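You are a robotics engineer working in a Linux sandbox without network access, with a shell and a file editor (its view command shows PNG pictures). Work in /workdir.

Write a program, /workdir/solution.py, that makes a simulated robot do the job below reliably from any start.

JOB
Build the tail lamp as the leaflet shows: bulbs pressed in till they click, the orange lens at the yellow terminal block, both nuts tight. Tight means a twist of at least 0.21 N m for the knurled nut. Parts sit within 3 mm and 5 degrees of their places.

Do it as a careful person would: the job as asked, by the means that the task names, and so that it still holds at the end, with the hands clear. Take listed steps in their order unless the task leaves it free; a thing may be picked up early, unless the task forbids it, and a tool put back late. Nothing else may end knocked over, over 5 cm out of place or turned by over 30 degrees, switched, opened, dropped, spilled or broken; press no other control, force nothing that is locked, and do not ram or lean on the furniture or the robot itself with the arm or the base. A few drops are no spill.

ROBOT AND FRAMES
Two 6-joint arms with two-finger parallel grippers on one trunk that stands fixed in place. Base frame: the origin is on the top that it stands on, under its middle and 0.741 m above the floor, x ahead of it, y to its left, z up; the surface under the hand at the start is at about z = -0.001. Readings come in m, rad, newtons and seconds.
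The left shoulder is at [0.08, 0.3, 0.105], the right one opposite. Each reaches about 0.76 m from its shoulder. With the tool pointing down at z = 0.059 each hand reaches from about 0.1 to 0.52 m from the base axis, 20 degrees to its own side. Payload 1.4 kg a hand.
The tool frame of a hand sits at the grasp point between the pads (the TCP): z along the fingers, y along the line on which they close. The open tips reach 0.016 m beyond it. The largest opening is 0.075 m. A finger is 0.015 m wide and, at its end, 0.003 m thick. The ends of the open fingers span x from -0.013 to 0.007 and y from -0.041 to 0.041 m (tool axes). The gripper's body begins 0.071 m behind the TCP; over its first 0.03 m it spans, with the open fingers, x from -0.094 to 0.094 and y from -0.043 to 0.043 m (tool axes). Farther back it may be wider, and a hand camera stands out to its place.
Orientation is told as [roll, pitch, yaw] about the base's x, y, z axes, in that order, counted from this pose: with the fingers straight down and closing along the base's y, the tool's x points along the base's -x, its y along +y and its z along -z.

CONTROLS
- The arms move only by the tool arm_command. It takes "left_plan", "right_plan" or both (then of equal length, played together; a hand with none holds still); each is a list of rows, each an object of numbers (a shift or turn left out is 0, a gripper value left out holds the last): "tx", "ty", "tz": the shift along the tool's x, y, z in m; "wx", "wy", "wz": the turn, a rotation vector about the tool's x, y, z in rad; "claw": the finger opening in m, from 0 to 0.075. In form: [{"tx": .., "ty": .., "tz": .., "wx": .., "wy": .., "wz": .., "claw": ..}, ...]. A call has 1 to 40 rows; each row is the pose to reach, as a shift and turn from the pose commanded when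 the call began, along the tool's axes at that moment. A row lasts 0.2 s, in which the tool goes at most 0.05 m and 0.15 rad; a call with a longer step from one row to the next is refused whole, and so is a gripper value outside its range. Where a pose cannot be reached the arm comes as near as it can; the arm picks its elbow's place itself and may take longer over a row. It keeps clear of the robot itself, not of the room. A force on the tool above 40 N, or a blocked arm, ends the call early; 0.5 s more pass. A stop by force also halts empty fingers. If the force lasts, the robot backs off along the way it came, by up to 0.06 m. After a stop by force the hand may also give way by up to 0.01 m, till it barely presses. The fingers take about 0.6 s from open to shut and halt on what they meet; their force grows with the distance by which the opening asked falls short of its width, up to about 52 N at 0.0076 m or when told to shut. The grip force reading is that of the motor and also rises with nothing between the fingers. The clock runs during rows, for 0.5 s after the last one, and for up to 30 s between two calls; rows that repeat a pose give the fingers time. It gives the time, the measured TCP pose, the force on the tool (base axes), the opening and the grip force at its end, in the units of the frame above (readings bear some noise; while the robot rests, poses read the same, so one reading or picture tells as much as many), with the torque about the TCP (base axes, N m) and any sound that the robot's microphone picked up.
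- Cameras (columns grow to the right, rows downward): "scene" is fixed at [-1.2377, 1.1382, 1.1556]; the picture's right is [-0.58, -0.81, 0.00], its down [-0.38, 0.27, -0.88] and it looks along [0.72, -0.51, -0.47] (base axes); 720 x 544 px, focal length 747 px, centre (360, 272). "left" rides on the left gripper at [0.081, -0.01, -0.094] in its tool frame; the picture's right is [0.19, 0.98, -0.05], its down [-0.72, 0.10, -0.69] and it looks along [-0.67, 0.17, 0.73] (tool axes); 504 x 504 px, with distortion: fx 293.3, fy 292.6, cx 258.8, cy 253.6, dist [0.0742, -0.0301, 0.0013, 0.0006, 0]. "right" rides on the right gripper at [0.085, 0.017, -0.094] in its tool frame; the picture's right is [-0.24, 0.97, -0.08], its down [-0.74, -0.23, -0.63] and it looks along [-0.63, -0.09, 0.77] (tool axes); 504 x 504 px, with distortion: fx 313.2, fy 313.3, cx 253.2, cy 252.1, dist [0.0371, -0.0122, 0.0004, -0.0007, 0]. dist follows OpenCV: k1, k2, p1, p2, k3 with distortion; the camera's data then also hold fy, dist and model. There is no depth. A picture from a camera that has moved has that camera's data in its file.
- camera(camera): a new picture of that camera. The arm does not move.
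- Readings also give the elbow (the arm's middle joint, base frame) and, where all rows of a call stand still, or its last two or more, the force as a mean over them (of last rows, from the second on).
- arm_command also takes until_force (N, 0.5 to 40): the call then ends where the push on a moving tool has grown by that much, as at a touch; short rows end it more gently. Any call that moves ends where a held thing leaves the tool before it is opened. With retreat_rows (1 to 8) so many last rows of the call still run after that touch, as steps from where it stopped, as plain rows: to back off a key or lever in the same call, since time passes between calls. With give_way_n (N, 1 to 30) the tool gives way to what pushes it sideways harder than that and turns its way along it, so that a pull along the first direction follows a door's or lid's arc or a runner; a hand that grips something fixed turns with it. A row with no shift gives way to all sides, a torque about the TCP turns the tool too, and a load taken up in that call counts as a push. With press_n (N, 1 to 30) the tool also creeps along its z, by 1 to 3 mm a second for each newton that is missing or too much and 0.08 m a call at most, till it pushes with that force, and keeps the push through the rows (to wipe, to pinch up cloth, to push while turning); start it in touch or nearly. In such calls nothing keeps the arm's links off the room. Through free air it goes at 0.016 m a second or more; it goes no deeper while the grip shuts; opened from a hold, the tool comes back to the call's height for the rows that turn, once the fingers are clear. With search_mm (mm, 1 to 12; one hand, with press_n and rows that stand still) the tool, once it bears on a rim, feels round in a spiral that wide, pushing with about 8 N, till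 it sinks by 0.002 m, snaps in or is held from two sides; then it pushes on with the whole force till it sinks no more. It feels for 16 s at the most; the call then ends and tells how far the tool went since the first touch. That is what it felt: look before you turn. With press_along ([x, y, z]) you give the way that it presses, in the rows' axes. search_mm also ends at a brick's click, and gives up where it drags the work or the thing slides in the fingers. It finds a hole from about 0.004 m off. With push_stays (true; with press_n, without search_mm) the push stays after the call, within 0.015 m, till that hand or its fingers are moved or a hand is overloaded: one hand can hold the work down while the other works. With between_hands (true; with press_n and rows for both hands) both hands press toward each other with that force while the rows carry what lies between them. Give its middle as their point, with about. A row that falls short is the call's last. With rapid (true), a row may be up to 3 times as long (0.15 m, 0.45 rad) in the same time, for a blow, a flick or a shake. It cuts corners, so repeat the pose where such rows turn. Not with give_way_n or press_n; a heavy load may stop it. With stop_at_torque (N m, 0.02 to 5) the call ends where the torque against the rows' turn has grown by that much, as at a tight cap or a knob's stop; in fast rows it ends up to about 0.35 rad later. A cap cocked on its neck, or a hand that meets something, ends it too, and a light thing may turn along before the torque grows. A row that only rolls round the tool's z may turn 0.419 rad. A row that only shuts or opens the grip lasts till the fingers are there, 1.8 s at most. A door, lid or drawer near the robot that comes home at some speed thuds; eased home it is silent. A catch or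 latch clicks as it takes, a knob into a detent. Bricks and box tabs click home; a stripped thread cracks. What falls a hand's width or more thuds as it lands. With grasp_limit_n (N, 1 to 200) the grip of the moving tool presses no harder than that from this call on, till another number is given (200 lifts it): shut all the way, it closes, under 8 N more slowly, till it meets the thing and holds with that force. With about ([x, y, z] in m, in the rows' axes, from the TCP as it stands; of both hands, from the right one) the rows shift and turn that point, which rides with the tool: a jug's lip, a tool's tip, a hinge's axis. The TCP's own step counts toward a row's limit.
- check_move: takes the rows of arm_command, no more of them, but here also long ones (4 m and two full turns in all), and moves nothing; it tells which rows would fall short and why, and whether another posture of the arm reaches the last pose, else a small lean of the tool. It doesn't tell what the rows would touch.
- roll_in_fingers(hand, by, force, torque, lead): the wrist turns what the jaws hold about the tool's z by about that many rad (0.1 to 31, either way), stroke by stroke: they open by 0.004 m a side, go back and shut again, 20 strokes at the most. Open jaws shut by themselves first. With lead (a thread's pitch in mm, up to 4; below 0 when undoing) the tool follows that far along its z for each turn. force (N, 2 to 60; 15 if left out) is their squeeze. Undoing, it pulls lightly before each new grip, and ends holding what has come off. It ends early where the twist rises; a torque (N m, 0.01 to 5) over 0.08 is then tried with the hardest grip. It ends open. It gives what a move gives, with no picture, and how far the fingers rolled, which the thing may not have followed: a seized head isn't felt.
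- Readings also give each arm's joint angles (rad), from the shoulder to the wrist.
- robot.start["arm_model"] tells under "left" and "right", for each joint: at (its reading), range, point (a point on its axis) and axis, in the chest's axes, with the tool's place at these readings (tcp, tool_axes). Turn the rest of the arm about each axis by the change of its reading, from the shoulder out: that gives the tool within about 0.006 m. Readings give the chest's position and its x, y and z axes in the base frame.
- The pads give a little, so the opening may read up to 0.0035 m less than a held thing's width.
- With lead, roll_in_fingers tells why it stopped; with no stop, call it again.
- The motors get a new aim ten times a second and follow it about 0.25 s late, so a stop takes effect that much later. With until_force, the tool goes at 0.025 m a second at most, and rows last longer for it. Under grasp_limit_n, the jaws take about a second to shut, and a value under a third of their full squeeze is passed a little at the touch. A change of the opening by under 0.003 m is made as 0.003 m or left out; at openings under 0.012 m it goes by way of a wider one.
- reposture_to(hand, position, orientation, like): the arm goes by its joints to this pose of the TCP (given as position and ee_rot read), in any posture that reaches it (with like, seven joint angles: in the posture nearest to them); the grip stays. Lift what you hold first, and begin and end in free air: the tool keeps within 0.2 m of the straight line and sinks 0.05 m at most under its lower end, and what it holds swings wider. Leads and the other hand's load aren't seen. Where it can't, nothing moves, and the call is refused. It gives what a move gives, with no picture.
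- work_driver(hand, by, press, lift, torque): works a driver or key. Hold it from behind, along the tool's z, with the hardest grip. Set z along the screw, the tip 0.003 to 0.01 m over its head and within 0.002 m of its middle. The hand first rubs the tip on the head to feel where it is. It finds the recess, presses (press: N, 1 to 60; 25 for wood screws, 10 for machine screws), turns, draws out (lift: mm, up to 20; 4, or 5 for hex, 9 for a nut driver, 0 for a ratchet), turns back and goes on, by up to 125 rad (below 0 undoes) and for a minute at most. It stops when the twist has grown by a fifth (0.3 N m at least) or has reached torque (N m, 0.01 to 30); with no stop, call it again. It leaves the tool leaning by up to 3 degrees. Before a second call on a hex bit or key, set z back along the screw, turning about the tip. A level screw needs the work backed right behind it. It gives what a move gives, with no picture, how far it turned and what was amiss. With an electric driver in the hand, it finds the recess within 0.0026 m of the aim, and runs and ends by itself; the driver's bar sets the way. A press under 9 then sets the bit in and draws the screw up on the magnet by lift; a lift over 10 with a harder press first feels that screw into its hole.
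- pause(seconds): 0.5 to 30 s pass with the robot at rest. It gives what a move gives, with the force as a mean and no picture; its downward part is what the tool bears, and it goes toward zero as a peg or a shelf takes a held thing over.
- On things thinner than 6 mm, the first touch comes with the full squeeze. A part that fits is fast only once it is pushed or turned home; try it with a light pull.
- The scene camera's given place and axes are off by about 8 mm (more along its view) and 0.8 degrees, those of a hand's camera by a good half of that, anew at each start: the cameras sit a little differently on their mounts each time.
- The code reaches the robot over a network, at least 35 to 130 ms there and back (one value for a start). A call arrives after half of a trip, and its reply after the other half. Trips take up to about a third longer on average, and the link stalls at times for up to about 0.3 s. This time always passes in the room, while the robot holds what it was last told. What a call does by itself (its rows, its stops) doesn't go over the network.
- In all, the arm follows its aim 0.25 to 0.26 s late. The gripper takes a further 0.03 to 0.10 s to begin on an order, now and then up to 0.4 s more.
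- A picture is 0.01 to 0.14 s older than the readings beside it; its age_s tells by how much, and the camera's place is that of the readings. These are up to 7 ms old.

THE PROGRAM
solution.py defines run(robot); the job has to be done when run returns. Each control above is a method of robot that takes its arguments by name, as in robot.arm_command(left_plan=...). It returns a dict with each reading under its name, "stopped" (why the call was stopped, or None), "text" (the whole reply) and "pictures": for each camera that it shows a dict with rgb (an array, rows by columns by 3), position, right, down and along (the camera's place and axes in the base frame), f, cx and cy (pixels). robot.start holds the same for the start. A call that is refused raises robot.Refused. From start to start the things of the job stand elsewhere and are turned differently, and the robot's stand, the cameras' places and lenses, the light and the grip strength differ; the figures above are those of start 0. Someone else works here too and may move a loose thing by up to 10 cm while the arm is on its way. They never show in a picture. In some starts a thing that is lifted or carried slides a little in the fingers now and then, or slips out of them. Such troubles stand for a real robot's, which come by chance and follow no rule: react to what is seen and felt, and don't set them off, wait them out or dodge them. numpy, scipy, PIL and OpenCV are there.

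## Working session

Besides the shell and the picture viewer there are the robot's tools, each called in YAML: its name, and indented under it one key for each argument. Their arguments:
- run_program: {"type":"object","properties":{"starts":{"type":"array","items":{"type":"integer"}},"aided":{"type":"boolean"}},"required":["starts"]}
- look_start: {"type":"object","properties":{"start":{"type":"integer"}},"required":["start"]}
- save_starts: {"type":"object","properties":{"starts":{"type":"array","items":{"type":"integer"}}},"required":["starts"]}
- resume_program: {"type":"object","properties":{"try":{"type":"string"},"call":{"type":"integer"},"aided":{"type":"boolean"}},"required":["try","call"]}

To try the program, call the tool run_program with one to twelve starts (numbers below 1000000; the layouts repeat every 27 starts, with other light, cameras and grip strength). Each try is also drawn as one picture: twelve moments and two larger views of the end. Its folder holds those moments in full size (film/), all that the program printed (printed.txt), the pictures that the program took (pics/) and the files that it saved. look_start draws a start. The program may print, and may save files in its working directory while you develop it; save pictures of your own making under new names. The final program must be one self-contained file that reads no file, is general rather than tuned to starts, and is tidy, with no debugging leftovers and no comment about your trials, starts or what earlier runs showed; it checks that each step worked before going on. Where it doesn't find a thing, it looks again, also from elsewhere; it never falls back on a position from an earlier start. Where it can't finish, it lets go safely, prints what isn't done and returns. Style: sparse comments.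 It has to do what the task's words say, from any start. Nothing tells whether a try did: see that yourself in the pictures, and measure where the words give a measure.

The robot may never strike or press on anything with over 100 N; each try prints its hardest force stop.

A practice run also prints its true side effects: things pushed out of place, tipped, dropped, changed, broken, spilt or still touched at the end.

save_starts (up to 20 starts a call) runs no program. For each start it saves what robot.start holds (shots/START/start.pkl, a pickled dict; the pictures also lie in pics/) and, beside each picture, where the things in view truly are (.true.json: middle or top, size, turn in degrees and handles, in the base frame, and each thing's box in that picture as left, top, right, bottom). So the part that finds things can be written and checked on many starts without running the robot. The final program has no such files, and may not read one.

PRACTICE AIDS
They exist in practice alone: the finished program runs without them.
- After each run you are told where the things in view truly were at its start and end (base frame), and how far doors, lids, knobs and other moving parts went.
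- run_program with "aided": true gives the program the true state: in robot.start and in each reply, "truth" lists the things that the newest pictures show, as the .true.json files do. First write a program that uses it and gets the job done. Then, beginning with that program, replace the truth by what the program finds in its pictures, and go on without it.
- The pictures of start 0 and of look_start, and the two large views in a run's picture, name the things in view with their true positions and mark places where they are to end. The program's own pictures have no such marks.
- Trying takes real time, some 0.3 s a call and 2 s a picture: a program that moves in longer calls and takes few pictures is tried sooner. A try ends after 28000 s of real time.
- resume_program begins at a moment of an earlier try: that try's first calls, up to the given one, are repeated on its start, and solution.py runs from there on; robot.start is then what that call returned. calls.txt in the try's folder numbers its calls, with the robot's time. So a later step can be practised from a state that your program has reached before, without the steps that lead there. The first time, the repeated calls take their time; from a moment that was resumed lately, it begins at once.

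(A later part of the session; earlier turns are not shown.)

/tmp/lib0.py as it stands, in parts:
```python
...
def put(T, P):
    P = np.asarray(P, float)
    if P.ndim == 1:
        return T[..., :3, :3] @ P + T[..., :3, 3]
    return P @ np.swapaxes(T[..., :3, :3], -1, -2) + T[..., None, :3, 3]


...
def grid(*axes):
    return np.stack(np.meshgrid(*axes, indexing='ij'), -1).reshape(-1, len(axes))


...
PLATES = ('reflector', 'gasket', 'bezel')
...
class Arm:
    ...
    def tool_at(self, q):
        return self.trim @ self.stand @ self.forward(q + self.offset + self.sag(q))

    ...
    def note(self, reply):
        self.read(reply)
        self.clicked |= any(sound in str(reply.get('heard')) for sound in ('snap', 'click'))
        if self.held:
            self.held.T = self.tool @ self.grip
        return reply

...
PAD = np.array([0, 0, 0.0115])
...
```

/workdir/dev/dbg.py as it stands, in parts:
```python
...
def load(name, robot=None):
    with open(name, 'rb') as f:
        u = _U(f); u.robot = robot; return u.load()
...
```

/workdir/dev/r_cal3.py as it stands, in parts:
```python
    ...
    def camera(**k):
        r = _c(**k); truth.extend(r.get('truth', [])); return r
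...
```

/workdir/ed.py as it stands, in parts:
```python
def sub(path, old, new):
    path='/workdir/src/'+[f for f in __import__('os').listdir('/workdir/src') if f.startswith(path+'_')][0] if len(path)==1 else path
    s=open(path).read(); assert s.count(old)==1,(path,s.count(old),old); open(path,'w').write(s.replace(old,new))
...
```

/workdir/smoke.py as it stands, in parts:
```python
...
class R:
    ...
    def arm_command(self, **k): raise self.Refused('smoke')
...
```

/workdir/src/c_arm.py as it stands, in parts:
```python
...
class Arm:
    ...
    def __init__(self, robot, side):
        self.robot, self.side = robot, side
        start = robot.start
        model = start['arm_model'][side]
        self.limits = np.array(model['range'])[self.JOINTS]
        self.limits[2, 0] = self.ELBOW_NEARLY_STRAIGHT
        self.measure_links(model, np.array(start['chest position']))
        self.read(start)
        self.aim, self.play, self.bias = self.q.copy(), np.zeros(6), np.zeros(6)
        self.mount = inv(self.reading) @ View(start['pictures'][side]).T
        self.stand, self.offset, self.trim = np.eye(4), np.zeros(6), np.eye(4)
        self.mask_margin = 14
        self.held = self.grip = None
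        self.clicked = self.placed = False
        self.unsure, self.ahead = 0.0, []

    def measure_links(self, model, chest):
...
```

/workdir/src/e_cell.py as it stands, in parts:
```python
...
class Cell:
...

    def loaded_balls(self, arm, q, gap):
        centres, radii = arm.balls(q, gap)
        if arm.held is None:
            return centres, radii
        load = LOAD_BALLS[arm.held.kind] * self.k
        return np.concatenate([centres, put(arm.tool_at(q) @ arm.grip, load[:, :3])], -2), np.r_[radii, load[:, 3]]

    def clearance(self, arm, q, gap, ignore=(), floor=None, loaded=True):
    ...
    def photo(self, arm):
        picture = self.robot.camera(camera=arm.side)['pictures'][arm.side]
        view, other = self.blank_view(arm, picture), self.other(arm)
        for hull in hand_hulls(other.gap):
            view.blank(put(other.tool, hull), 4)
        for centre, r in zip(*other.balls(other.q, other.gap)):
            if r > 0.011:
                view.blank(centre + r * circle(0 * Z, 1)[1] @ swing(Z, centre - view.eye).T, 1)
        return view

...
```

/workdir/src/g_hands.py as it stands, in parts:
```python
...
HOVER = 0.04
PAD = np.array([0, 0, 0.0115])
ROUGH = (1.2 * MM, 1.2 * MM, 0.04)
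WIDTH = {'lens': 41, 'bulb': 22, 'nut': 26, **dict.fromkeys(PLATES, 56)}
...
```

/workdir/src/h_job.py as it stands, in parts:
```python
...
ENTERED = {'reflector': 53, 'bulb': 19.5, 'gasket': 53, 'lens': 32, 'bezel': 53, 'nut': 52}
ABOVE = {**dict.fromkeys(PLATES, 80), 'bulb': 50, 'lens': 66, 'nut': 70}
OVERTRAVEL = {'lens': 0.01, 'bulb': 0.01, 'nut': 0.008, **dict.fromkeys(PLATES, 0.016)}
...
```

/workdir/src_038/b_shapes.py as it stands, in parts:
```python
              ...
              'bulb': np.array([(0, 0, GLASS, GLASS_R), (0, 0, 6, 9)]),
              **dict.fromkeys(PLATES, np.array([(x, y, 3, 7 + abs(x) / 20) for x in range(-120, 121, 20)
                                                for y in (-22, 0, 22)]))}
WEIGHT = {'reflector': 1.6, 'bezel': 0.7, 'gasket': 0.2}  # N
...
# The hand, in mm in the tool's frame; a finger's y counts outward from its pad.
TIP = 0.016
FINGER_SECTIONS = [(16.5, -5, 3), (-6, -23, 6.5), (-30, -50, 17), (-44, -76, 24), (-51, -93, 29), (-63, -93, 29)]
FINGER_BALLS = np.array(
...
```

```bash
cd /workdir && cat src/d_vision.py; cat ed.py; cat dev/lib.py; cat lint.py
```

```text
# ---------------------------------------------------------------- pictures

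def greenness(rgb):
    return np.log((rgb[..., 1] + 10) / (rgb[..., 0] + 10))


def looks(tint, rgb):
    r, g, b = np.moveaxis(rgb, -1, 0)
    value = rgb.max(-1)
    saturation, warmth = 1 - (rgb.min(-1) + 1) / (value + 1), (g - b) / np.maximum(r - b, 1)
    return {'white': (saturation < 0.3) & (value > 80),
            'red': (r == value) & (saturation > 0.45) & (warmth < 0.22),
            'orange': (saturation > 0.45) & (warmth > 0.25) & (warmth < 0.9),
            'brass': (saturation > 0.3) & (warmth > 0.3) & (warmth < 1.4),
            'cork': (saturation > 0.3) & (warmth > 0.2) & (warmth < 0.9) & (value > 75),
            'black': (saturation < 0.3) | (value < 75)}[tint]


class View:
    """One picture with its camera. T takes camera coordinates to the base frame."""
    BINS = 8

    def __init__(self, picture):
        self.rgb = np.ascontiguousarray(picture['rgb'])
        self.focal = np.array([picture['f'], picture.get('fy', picture['f'])])
        self.centre = np.array([picture['cx'], picture['cy']]) - 0.5
        self.distortion = [float(v) for v in picture.get('dist', np.zeros(5))]
        axes = np.column_stack([picture['right'], picture['down'], picture['along']])
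        self.T = pose(picture['position'], Rotation.from_matrix(axes).as_matrix())
        self.image = cv2.GaussianBlur(self.rgb.astype(np.float32), (0, 0), 0.7)
        self.free = np.zeros(self.rgb.shape[:2], np.uint8)
        self.free[3:-3, 3:-3] = 1
        self.maps, self.distances = {}, None

    @property
    def eye(self):
        return self.T[:3, 3]

    pivot = eye

    def lens(self, C):
        depth = np.maximum(C[..., 2], 1e-3)
        x, y = C[..., 0] / depth, C[..., 1] / depth
        k1, k2, p1, p2, k3 = self.distortion
        r = np.minimum(x * x + y * y, 2.2)
        gain = 1 + r * (k1 + r * (k2 + r * k3)) + 2 * np.clip(p1 * y + p2 * x, -0.01, 0.01)
        return np.stack([x * gain + p2 * r, y * gain + p1 * r], -1) * self.focal + self.centre

    def project(self, P):
        return self.lens((P - self.eye) @ self.T[:3, :3])

    def cells(self, uv):
        rows, columns = self.free.shape
        return np.clip(uv[..., 1] + 0.5, 0, rows - 1).astype(int), np.clip(uv[..., 0] + 0.5, 0, columns - 1).astype(int)

    def sees(self, P):
        return (self.free[self.cells(self.project(P))] > 0) & ((P - self.eye) @ self.T[:3, 2] > 0.02)

    def colours(self, uv):
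        uv = uv.astype(np.float32)
        flat = uv.reshape(-1, uv.shape[-2], 2)
        return cv2.remap(self.image, flat, None, cv2.INTER_LINEAR, borderMode=cv2.BORDER_REPLICATE).reshape(
            uv.shape[:-1] + (3,))

    def blank(self, P, margin):
        """Leaves out what the convex hull of the points covers."""
        P = P[(P - self.eye) @ self.T[:3, 2] > 0.02]
        if len(P) > 2:
            hull = cv2.convexHull(np.clip(self.project(P), -3000, 3000).round().astype(np.int32))
            cv2.fillConvexPoly(self.free, hull, 0)
            cv2.polylines(self.free, [hull], True, 0, 2 * margin)

    def edge_distances(self):
        if self.distances is None:
            root = 16 * np.sqrt(cv2.GaussianBlur(self.image, (0, 0), 0.7) + 8)
            gx, gy = (cv2.Sobel(root, cv2.CV_32F, *order, scale=0.125) for order in ((1, 0), (0, 1)))
            xx, yy, xy = (cv2.transform(a * b, np.ones((1, 3))) for a, b in ((gx, gx), (gy, gy), (gx, gy)))
            normal, strength = 0.5 * np.arctan2(2 * xy, xx - yy), np.sqrt(xx + yy)
            floor = max(2.0, 3.0 * float(np.percentile(strength[::4, ::4], 30)))
            parts = [(20 * strength * f(normal)).astype(np.int16) for f in (np.cos, np.sin)]
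            found = cv2.Canny(*parts, 20 * floor, 34 * floor, L2gradient=True) > 0
            slot = np.floor(normal / np.pi * self.BINS).astype(int) % self.BINS
            self.distances = np.array([np.minimum(8 * cv2.distanceTransform(
                np.uint8(~(found & ((slot == b) | (slot == (b - 1) % self.BINS)))), cv2.DIST_L2, 3), 255)
                for b in range(self.BINS)], np.uint8)
        return self.distances

    def edge_map(self, blur):
        """For each edge direction: how near an edge is, less what chance would give round about."""
        if blur not in self.maps:
            table = (120 * np.exp(-0.5 * (np.arange(256) / 8 / blur) ** 2)).astype(np.uint8)
            size = int(16 + 10 * blur)
            near = [cv2.LUT(d, table) for d in self.edge_distances()]
            self.maps[blur] = np.array([m.view(np.int8) - cv2.blur(m, (size, size)).view(np.int8) for m in near])
        return self.maps[blur]

    def normals(self, P, tangent):
        uv = self.project(P)
        t = unit(self.project(P + 2e-4 * tangent) - uv)
        return uv, np.stack([-t[..., 1], t[..., 0]], -1)

    def evidence(self, uv, normal, blur):
        slot = np.round(np.arctan2(normal[..., 1], normal[..., 0]) / np.pi * self.BINS).astype(int) % self.BINS
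        cells = self.cells(uv)
        return self.edge_map(blur)[(slot, *cells)] * self.free[cells] / 120

    def match(self, P, tangent, reach, green_inside=False):
        """The likeliest picture edge across each model point: its place, normal and weight."""
        uv, normal = self.normals(P, tangent)
        steps = np.arange(-reach - 1, reach + 1.01, 0.5)
        across = uv[:, None] + normal[:, None] * steps[:, None]
        sideways = normal[:, None, ::-1] * [1, -1]
        profile = sum(self.colours(across + k * sideways) for k in (-1, 0, 1)) / 3
        slope = norm(profile[:, 2:] - profile[:, :-2], axis=2)
        slope *= 8 / np.sqrt(profile.mean((1, 2)) + 8)[:, None]
        inner = slope[:, 1:-1]
        merit = np.sqrt(inner) * np.exp(-0.8 * (steps[2:-2] / reach) ** 2)
        merit *= (inner >= slope[:, :-2]) & (inner > slope[:, 2:]) & (inner > 2)
        if green_inside:
            green = greenness(profile)
            merit *= green[:, :-4] - green[:, 4:] > 0.08
        best, rows = merit.argmax(1), np.arange(len(P))
        a, b, c = (slope[rows, best + i] for i in range(3))
        found = merit[rows, best] > 0
        shift = np.where(found, steps[best + 2] + 0.25 * (a - c) / np.minimum(a - 2 * b + c, -1e-6), 0)
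        return uv + normal * shift[:, None], normal, found * np.minimum(b / 6, 1)


def unhidden(view, P, things):
    keep = np.ones(len(P), bool)
    if len(P):
        middle = P.mean(0)
        spread = norm(P - middle, axis=1).max()
        for thing in things:
            if to_segment(thing.pivot, view.eye, middle) < thing.reach + spread:
                keep &= ~thing.hides(view.eye, P)
    return keep


def outline(thing, view, scene):
    """The edge points that the view shows, except where they graze something in front."""
    P, tangent = thing.edges(view.eye)
    keep = view.sees(P)
    P, tangent = P[keep], tangent[keep]
    aside = np.cross(tangent, P - view.eye)
    aside = 0.008 * aside + 0.002 * unit(aside)
    others = [other for other in scene if other is not thing and other.T[2, 3] > thing.T[2, 3] - 0.002]
    keep = unhidden(view, np.vstack([P + aside, P - aside]), others).reshape(2, -1).all(0)
    keep &= unhidden(view, P, [other for other in scene if other is not thing])
    return P[keep], tangent[keep]


def agreement(thing, views, scene):
    """The visible points of the thing's outline, and how far the pictures bear out each."""
    pieces = [(np.zeros((0, 3)), np.zeros(0))]
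    for view in views:
        P, tangent = outline(thing, view, scene)
        if len(P):
            target, normal, weight = view.match(P, tangent, 2, thing.kind == 'board')
            near = np.abs(((view.project(P) - target) * normal).sum(1)) < 0.9
            if thing.kind == 'bulb':
                local = thing.local(P)
                within = view.cells(view.project(thing.at(local * [0.65, 0.65, 0.7] + 2 * Z)))
                near &= looks('brass', view.image[within]) | (local[:, 2] > 16)
            pieces.append((P, np.minimum(1.5 * weight, 1) * near))
    return joined(pieces)


def support(thing, views, scene):
    """The share of the thing's visible outline that the pictures bear out, and its number of points."""
    good = agreement(thing, views, scene)[1]
    return good.sum() / (len(good) + 4), len(good)


def tint_share(tint, P, views, scene):
    """For each point: the share of the views showing it in which it has that tint, and their number."""
    votes = counts = np.zeros(len(P))
    for view in views:
        shown = view.sees(P)
        shown[shown] = unhidden(view, P[shown], scene)
        votes, counts = votes + shown * looks(tint, view.image[view.cells(view.project(P))]), counts + shown
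    return votes / np.maximum(counts, 1), counts


def spread(shift, rise, tilt, yaw):
    return np.diag([shift, shift, rise, tilt, tilt, yaw]) ** 2 + 1e-12 * np.eye(6)


def fit(things, views, scene, doubts, reaches=(5, 3, 2, 1.5), noise=0.7):
    """Moves the things and cameras named in doubts, within their covariances, so that outlines meet edges.

    Returns the covariance that is left for each.
    """
    slots = {body: slice(6 * i, 6 * i + 6) for i, body in enumerate(doubts)}
    prior, moved = block_diag(*map(inv, doubts.values())), np.zeros(6 * len(slots))
    for stage, reach in enumerate(reaches):
        if stage % 2 == 0:
            outlines = [(thing, view, *outline(thing, view, scene)) for thing in things for view in views]
            outlines = [(thing, view, thing.local(P), T @ thing.T[:3, :3]) for thing, view, P, T in outlines if len(P)]
        matches = [view.match(thing.at(P), T @ thing.T[:3, :3].T, reach, thing.kind == 'board')
                   for thing, view, P, T in outlines]
        for _ in range(3):
            A, b = prior.copy(), -prior @ moved
            for (thing, view, local, _), (target, normal, weight) in zip(outlines, matches):
                P = thing.at(local)
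                values = ((view.project(P + 1e-5 * np.eye(4, 3)[:, None]) - target) * normal).sum(-1)
                miss, slope = values[3], (values[:3] - values[3]).T / 1e-5
                weight = weight / (1 + (miss / max(0.45, reach / 4)) ** 2) ** (1 + (reach <= 2)) / noise ** 2
                blocks = [(slots[body], sign * np.c_[slope, np.cross(P - body.pivot, slope)])
                          for body, sign in ((thing, 1), (thing.carrier, 1), (view, -1)) if body in slots]
                for rows, J in blocks:
                    b[rows] -= J.T @ (weight * miss)
                    for columns, K in blocks:
                        A[rows, columns] += J.T @ (weight[:, None] * K)
            step = np.linalg.solve(A, b)
            moved += step
            for body, slot in slots.items():
                body.T = twist(step[slot], body.pivot) @ body.T
    covariance = inv(A)
    return {body: covariance[slot, slot] for body, slot in slots.items()}


def rate(motions, outlines, blur):
    """How well the outlines would meet picture edges after each of the motions."""
    total = np.zeros(len(motions))
    for view, P, tangent in outlines:
        thin = len(P) // 90 + 1
        P, tangent = P[::thin], tangent[::thin]
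        for first in range(0, len(motions), 2000):
            M = motions[first:first + 2000]
            uv, normal = view.normals(put(M, P), tangent @ np.swapaxes(M[:, :3, :3], 1, 2))
            total[first:first + 2000] += thin * view.evidence(uv, normal, blur).sum(1)
    return total


def best_of(rated, count):
    return [entry for _, entry in sorted(rated, key=lambda pair: -pair[0])[:count]]


def peaks(places, scores, apart, count):
    order, chosen = np.argsort(-scores)[:4000], []
    while len(order) and len(chosen) < count:
        chosen.append(order[0])
        order = order[norm(places[order] - places[order[0]], axis=1) > apart]
    return chosen


def likely_motions(things, views, scene, doubt, pivot, draws=2500, count=5):
    """Random search for the common motions of the things that bring them onto picture edges."""
    outlines = []
    for view in views:
        P, tangent = joined([thing.edges(view.eye) for thing in things])
        uv = view.project(P)
        keep = (np.abs(uv - view.centre) < view.centre + 40).all(1)
        keep &= unhidden(view, P, scene)
        if keep.any():
            outlines.append((view, P[keep], tangent[keep]))
    root = np.linalg.cholesky(doubt)
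    x = RNG.normal(size=(draws, 6)) @ root.T
    marks = things[0].pivot + things[0].reach * np.vstack([np.eye(3), -np.eye(3)])
    places = views[0].project(put(twist(x, pivot), marks)).reshape(draws, -1)
    found = []
    for best in x[peaks(places, rate(twist(x, pivot), outlines, 4), 16, count)]:
        for size, blur in ((0.3, 4), (0.15, 4), (0.1, 1.5), (0.05, 1.5)):
            near = best + size * np.r_[np.zeros((1, 6)), RNG.normal(size=(120, 6))] @ root.T
            best = near[rate(twist(near, pivot), outlines, blur).argmax()]
        found.append(twist(best, pivot))
    return found


def best_fit(thing, starts, views, scene, doubt):
    """Fits the thing from each start, leaves it at the best result and returns its support."""
    results = []
    for thing.T in starts:
        fit([thing], views, scene, {thing: doubt})
        share, count = support(thing, views, scene)
        results.append(((share - 0.25) * count, share, thing.T))
    _, share, thing.T = max(results, key=lambda result: result[0])
    return share


def orient_bulb(bulb, axes, views, scene):
    """With the glass where it is: the likeliest poses among those with these axes, by the look of the brass base."""
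    scene, start, glass, results = [other for other in scene if other is not bulb], bulb.T, bulb.pivot, []
    for axis in axes:
        bulb.T = pose(glass - GLASS * bulb.k * axis, swing(start[:3, 2], axis) @ start[:3, :3])
        spots = bulb.at(grid((-3, 3), (-3, 3), (3, 7, 11)))
        shares, counts = tint_share('brass', spots, views, [Thing('glass', pose(glass), 1.15 * bulb.k)] + scene)
        edges = sum(view.evidence(*view.normals(*outline(bulb, view, scene)), 1.5).sum() for view in views)
        results.append(((shares @ counts + 2) / (counts.sum() + 4) * (edges + 1), bulb.T))
    bulb.T = start
    return best_of(results, 3)


def track(thing, views, scene, doubt, **search):
    others = [other for other in scene if other is not thing]
    motions = likely_motions([thing], views, others, doubt, thing.pivot, **search)
    return best_fit(thing, [thing.T] + [M @ thing.T for M in motions], views, scene, doubt)


def sweep(thing, places, views, scene, blur, tile=0.06):
    """How well the thing, turned as it is, would meet picture edges with its origin at each of the places."""
    scores, counts, start = np.zeros(len(places)), np.zeros(len(places)), thing.T
    tiles = np.floor(places[:, :2] / tile) @ [1000, 1]
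    for key in np.unique(tiles):
        members = np.flatnonzero(tiles == key)
        middle = places[members].mean(0)
        thing.T = pose(middle, start[:3, :3])
        for view in views:
            if not view.sees(places[members]).any() and thing.reach < tile:
                continue
            P, tangent = thing.edges(view.eye)
            thin = len(P) // (40 if thing.reach < 0.05 else 90) + 1
            P, normal = P[::thin], view.normals(P[::thin], tangent[::thin])[1]
            shown = members[unhidden(view, places[members] - middle + thing.pivot, scene)]
            uv = view.project(P + (places[shown] - middle)[:, None])
            scores[shown] += view.evidence(uv, normal, blur).sum(1) / len(P)
            counts[shown] += view.free[view.cells(uv)].mean(1)
    thing.T = start
    return scores / (counts + 0.7)


def sub(path, old, new):
    path='/workdir/src/'+[f for f in __import__('os').listdir('/workdir/src') if f.startswith(path+'_')][0] if len(path)==1 else path
    s=open(path).read(); assert s.count(old)==1,(path,s.count(old),old); open(path,'w').write(s.replace(old,new))
def cut(path, a, b, new):
    path='/workdir/src/'+[f for f in __import__('os').listdir('/workdir/src') if f.startswith(path+'_')][0] if len(path)==1 else path
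    s=open(path).read(); assert s.count(a)==1,(a,s.count(a)); i=s.index(a); j=len(s) if b is None else s.index(b,i+1); open(path,'w').write(s[:i]+new+s[j:])
import sys, subprocess, os
os.environ['OMP_NUM_THREADS']='1'
subprocess.run(['bash','-c','cat src/[a-h]_*.py dev/dbg.py > /tmp/lib0.py'],cwd='/workdir'); sys.path.insert(0,'/tmp')
from lib0 import *
class R:
    class Refused(Exception): pass
    def check_move(self, **k): return {'text': 'ok'}
def get(run, name):
    r = R(); r.start = load(f'/workdir/runs/{run}/ck_survey.pkl', r)[2] if os.path.exists(f'/workdir/runs/{run}/ck_survey.pkl') else None
    out = load(f'/workdir/runs/{run}/{name}.pkl', r)
    c = out[0]; c.__dict__.setdefault('failed_grips', [])
    for a in c.arms: a.ahead = []; a.__dict__.setdefault('placed', False)
    return out
def rel(cell, t):
    M = inv(cell.housing.T) @ t.T
    return f'{M[:3, 3] / cell.k} ax {np.degrees(M[:2, 2])} yaw {np.degrees(np.arctan2(M[1, 0], M[0, 0])):.2f}'
def ideal(cell):
    def send(self, aims, claw=None, **o):
        self.aim = np.array(aims[-1]); self.q = self.aim - self.bias
        if claw is not None: self.gap = claw
        if self.held: self.held.T = self.tool @ self.grip
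        return True
    Arm.send = send
    Arm.trace = lambda self, path, claw=None, free=True, **o: self.send([path[-1] + self.bias], claw)
    Arm.fingers = lambda self, gap, force=0: setattr(self, 'gap', gap)
import dis,builtins,sys,re
src=open('/workdir/solution.py').read(); code=compile(src,'solution.py','exec'); g={'__name__':'x'}; exec(code,g)
def walk(c):
    for i in dis.get_instructions(c):
        if i.opname=='LOAD_GLOBAL' and i.argval not in g and not hasattr(builtins,i.argval): print('UNDEFINED',i.argval,'in',c.co_name)
    for k in c.co_consts:
        if hasattr(k,'co_code'): walk(k)
walk(code)
known=set(re.findall(r'def (\w+)',src))|{m for l in src.split('\n') if '=' in l for m in re.findall(r'\.(\w+)',l.rsplit(' = ',1)[0])}|set(re.findall(r'^    ([A-Z_]+|pivot) =',src,re.M))
for o,a in set(re.findall(r'\b(self|cell|arm|H|handler|survey|thing|view)\.(\w+)',src)):
    if a not in known: print('ATTR?',o,a)
if len(sys.argv)>1:
    for n in set(re.findall(r'def (\w+)',src))|{n for n in g if n.isupper()}:
        if len(re.findall(r'\b'+n+r'\b',src))<2: print('UNUSED',n)
    for i,l in enumerate(src.split('\n')):
        if len(l)>120: print('LONG',i+1,len(l))
```

```bash
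cd /workdir; cat sm; cat lg
```

```text
#!/bin/bash
# sm RUN : one summary per start
for d in /workdir/runs/$1_start*; do echo "== $(basename $d) steps $(grep -c VERIFY $d/log.txt) obs $(grep -c observe $d/log.txt) $(tail -1 $d/log.txt | cut -c1-30)"; grep "PRINT\|Error\|'stopped'" $d/log.txt | sed "s/  */ /g; s/; the commanded.*//; s/PRINT //; s/arm_command {'stopped': //" | cut -c1-${2:-130} | head -${3:-14}; done
#!/bin/bash
# lg RUN START [tail] [width]
grep -v "CHECKPOINT\|^    \|^  File\|^\['hous\|^Traceback" /workdir/runs/$1_start$2/log.txt | grep -v "settle.* in [012] " | sed "s/  */ /g; s/, 'stopped in.*//" | tail -n ${3:-30} | cut -c1-${4:-200}
```

```bash
cd /workdir && rm -rf src_040 && cp -r src src_040 && python3 - <<'EOF'
from ed import *
# A
sub('c', """        self.clicked = self.placed = False
""", """        self.clicked = self.placed = False
        self.at_rest = True
""")
sub('c', """        self.placed = False
        return self.note(self.robot.arm_command(**{self.side + '_plan': rows}, **options))
""", """        self.placed = self.at_rest = False
        return self.note(self.robot.arm_command(**{self.side + '_plan': rows}, **options))

    def rest(self):
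        if not self.at_rest:
            self.note(self.robot.pause(seconds=0.5))
            self.at_rest = True
""")
sub('e', """        picture = self.robot.camera(camera=arm.side)['pictures'][arm.side]
""", """        for each in self.arms:
            each.rest()
        picture = self.robot.camera(camera=arm.side)['pictures'][arm.side]
""")
# B
sub('b', """              **dict.fromkeys(PLATES, np.array([(x, y, 3, 7 + abs(x) / 20) for x in range(-120, 121, 20)
                                                for y in (-22, 0, 22)]))}""", """              **dict.fromkeys(PLATES, grid(range(-120, 121, 20), (-22, 0, 22), (3,), (7,)))}""")
sub('e', """        return np.concatenate([centres, put(arm.tool_at(q) @ arm.grip, load[:, :3])], -2), np.r_[radii, load[:, 3]]
""", """        held = put(arm.grip, load[:, :3])
        sway = 0.1 * norm(held - PAD, axis=1)
        return np.concatenate([centres, put(arm.tool_at(q), held)], -2), np.r_[radii, load[:, 3] + sway]
""")
sub('g', """PAD = np.array([0, 0, 0.0115])
""", "")
sub('b', """TIP = 0.016
""", """TIP, PAD = 0.016, 0.0115 * Z
""")
sub('h', "ABOVE = {**dict.fromkeys(PLATES, 80)", "ABOVE = {**dict.fromkeys(PLATES, 100)")
sub('e', """    def loaded_balls(""", """    def forget(self, thing):
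        if thing in self.things:
            self.last_seen[thing.name] = thing.T
            self.things.remove(thing)

    def loaded_balls(""")
EOF
cat dev/t54.py | head -40; ls runs | tail -30; cat dev/dbg.py | head -60
```

```text
from lib import *
import glob
for f in sorted(glob.glob('../runs/038_start*/ck_survey.pkl')):
    run=f.split('/')[2]; cell=get(run,'ck_survey')[0]; ideal(cell); H=Hands(cell)
    for b in [t for t in cell.things if t.kind=='bulb' and t.axis[2]<0.9]:
        F=Fitting(cell,'bulb',0); o=f'{run[-3:]} {(b.pivot*1e3).round()} {b.axis.round(2)}'; t=time.time()
        try:
          for i in range(4):
            arm,thing,plan,ready=F.choose([b])
            tool=plan[1]@inv(plan[2])
            o+=f' | {arm.side[0]} c{plan[0]:.0f} g{np.degrees(np.arctan2(plan[2][0,2],-plan[2][2,2])):.0f} t{np.degrees(between(tool[:3,2],-Z)):.0f} cl{cell.clearance(arm,arm.joints_for(tool)[None],.028,[b],cell.table,False)[0]*1e3:.1f}'
            if ready: break
            b.T=plan[1]; arm.q=arm.joints_for(shifted(tool,HOVER*Z)); arm.held,arm.grip,arm.gap=b,plan[2],.022
            H.set_down(arm); o+=f' -> {(b.pivot*1e3).round()} t{np.degrees(between(arm.tool[:3,2],-Z)):.0f}'
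        except Setback as e: o+=' '+str(e)
        print(o,f'{time.time()-t:.0f}s'); cell.things.remove(b)
028_start26
029_start26
030_start26
031_start26
032_start1
033_start1
034_start1
035_start1
036_start20
038_start162
038_start164
038_start165
038_start166
038_start167
038_start168
038_start169
038_start170
038_start171
038_start172
038_start173
038_start174
039_start175
039_start176
039_start177
039_start178
039_start179
039_start180
039_start181
039_start183
040_start179

# ======== dev only
import pickle, time, os, sys, traceback
np.set_printoptions(suppress=True, linewidth=200, precision=2)
def overlay(view, things, scene, scale=2, crop=None):
    im = cv2.resize(np.uint8(view.rgb[..., ::-1]), None, fx=scale, fy=scale, interpolation=cv2.INTER_CUBIC)
    im = (255 * (im / 255.) ** 0.8).astype(np.uint8)
    m = cv2.resize(view.free, None, fx=scale, fy=scale, interpolation=cv2.INTER_NEAREST)
    cv2.drawContours(im, cv2.findContours(m, cv2.RETR_LIST, cv2.CHAIN_APPROX_SIMPLE)[0], -1, (255, 255, 0), 1)
    for t in things:
        P, _ = outline(t, view, scene)
        col = {'housing': (0, 0, 255), 'board': (255, 0, 255), 'leaflet': (255, 0, 255)}.get(t.kind, (255, 60, 0) if t.reach < .05 else (0, 255, 0))
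        for p in view.project(P): cv2.circle(im, tuple(np.round(((p + .5) * scale - .5) * 16).astype(int)), 16, col, -1, cv2.LINE_AA, 4)
    if crop is not None:
        c = np.clip(view.project(crop[0]), 0, 503) * scale
        im = cv2.getRectSubPix(im, (crop[1], crop[1]), (float(c[0]), float(c[1])))
    return im
def _vget(self):
    d = dict(self.__dict__); d['maps'] = {}; d['distances'] = None; d.pop('image'); d['free'] = np.packbits(d['free']); return d
def _vset(self, d):
    self.__dict__.update(d); self.image = cv2.GaussianBlur(self.rgb.astype(np.float32), (0, 0), 0.7); self.free = np.unpackbits(self.free).reshape(self.rgb.shape[:2])
View.__getstate__, View.__setstate__ = _vget, _vset
class _P(pickle.Pickler):
    def persistent_id(self, o):
        if o is self.robot: return 'robot'
        if isinstance(o, type) and globals().get(o.__name__) is o and o.__module__ == View.__module__: return 'cls:' + o.__name__
class _U(pickle.Unpickler):
    def persistent_load(self, k): return self.robot if k == 'robot' else globals()[k[4:]]
def dump(obj, robot, name):
    with open(name, 'wb') as f:
        p = _P(f); p.robot = robot; p.dump(obj)
def load(name, robot=None):
    with open(name, 'rb') as f:
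        u = _U(f); u.robot = robot; return u.load()
def say(*a):
    with open('log.txt', 'a') as f: f.write(' '.join(map(str, a)) + '\n')
def _tset(self, d):
    if 'T' in d: d['relative'] = d.pop('T'); d['carrier'] = None
    self.seat = None; self.__dict__.update(d); self.shape = SHAPES[self.kind]
Thing.__setstate__ = _tset
```

```bash
cd /workdir && for d in runs/038_start1{65,68,70,72,73} runs/039_start*; do echo -n "$(basename $d | cut -c10-): "; grep TURN $d/log.txt | awk '{ if (NF==6) printf "%s ", $6; else if ($5=="True") printf "[%s %s %s %s] (%s) | ", $(NF-3), $(NF-2), $(NF-1), $NF, $4 }'; echo; done
```

```text
165: 7 6 6 8 3 10 4 7 7 9 7 6 7 7 12 9 5 [17 20 33 52] (12) | 8 11 10 11 4 7 [23 39 40 58] (32) | 
168: 10 3 6 5 6 6 8 [17 25 29 48] (28) | 10 6 4 8 6 4 9 [14 26 37 48] (31) | 
170: 4 9 8 11 6 5 6 9 10 7 5 7 [23 28 36 43] (19) | 7 4 10 9 8 5 7 9 10 [11 18 28 55] (31) | 
172: 2 8 9 8 7 5 8 10 7 [25 28 39 46] (25) | 7 3 8 10 7 7 6 11 11 4 11 [True 24 33 43] (20) | 
173: 8 10 12 8 9 10 0 [23 26 32 44] (32) | 11 7 4 8 11 9 10 57 
175: 8 9 11 5 10 [26 24 39 52] (33) | 10 12 2 5 9 6 8 [23 41 40 49] (31) | 
176: 11 11 8 1 8 8 11 10 9 5 11 8 9 9 9 7 [19 22 38 60] (15) | 10 15 10 10 11 10 12 11 9 [25 27 39 51] (32) | 
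177: 9 5 7 6 7 6 7 13 21 20 16 6 9 [26 35 40 49] (32) | 13 9 9 7 9 3 12 [34 19 36 48] (31) | 
178: 12 9 6 9 8 7 9 4 7 6 5 [27 30 37 46] (16) | 7 6 5 4 2 9 [24 24 38 39] (31) | 
179: 9 6 9 2 7 4 [16 30 36 50] (32) | 9 6 8 8 10 7 8 [13 14 33 49] (32) | 
180: 7 10 11 13 8 8 9 11 10 9 6 8 12 10 9 [18 27 38 55] (16) | 6 6 9 10 11 10 7 10 [19 29 37 56] (31) | 
181: 5 4 8 10 10 42 4 4 8 8 10 8 12 [15 19 40 43] (31) | 
183: 8 8 7 8 7 14 5 7 [15 24 32 44] (32) | 9 6 6 11 8 8 7 7 7 [22 31 40 47] (31) | 
```

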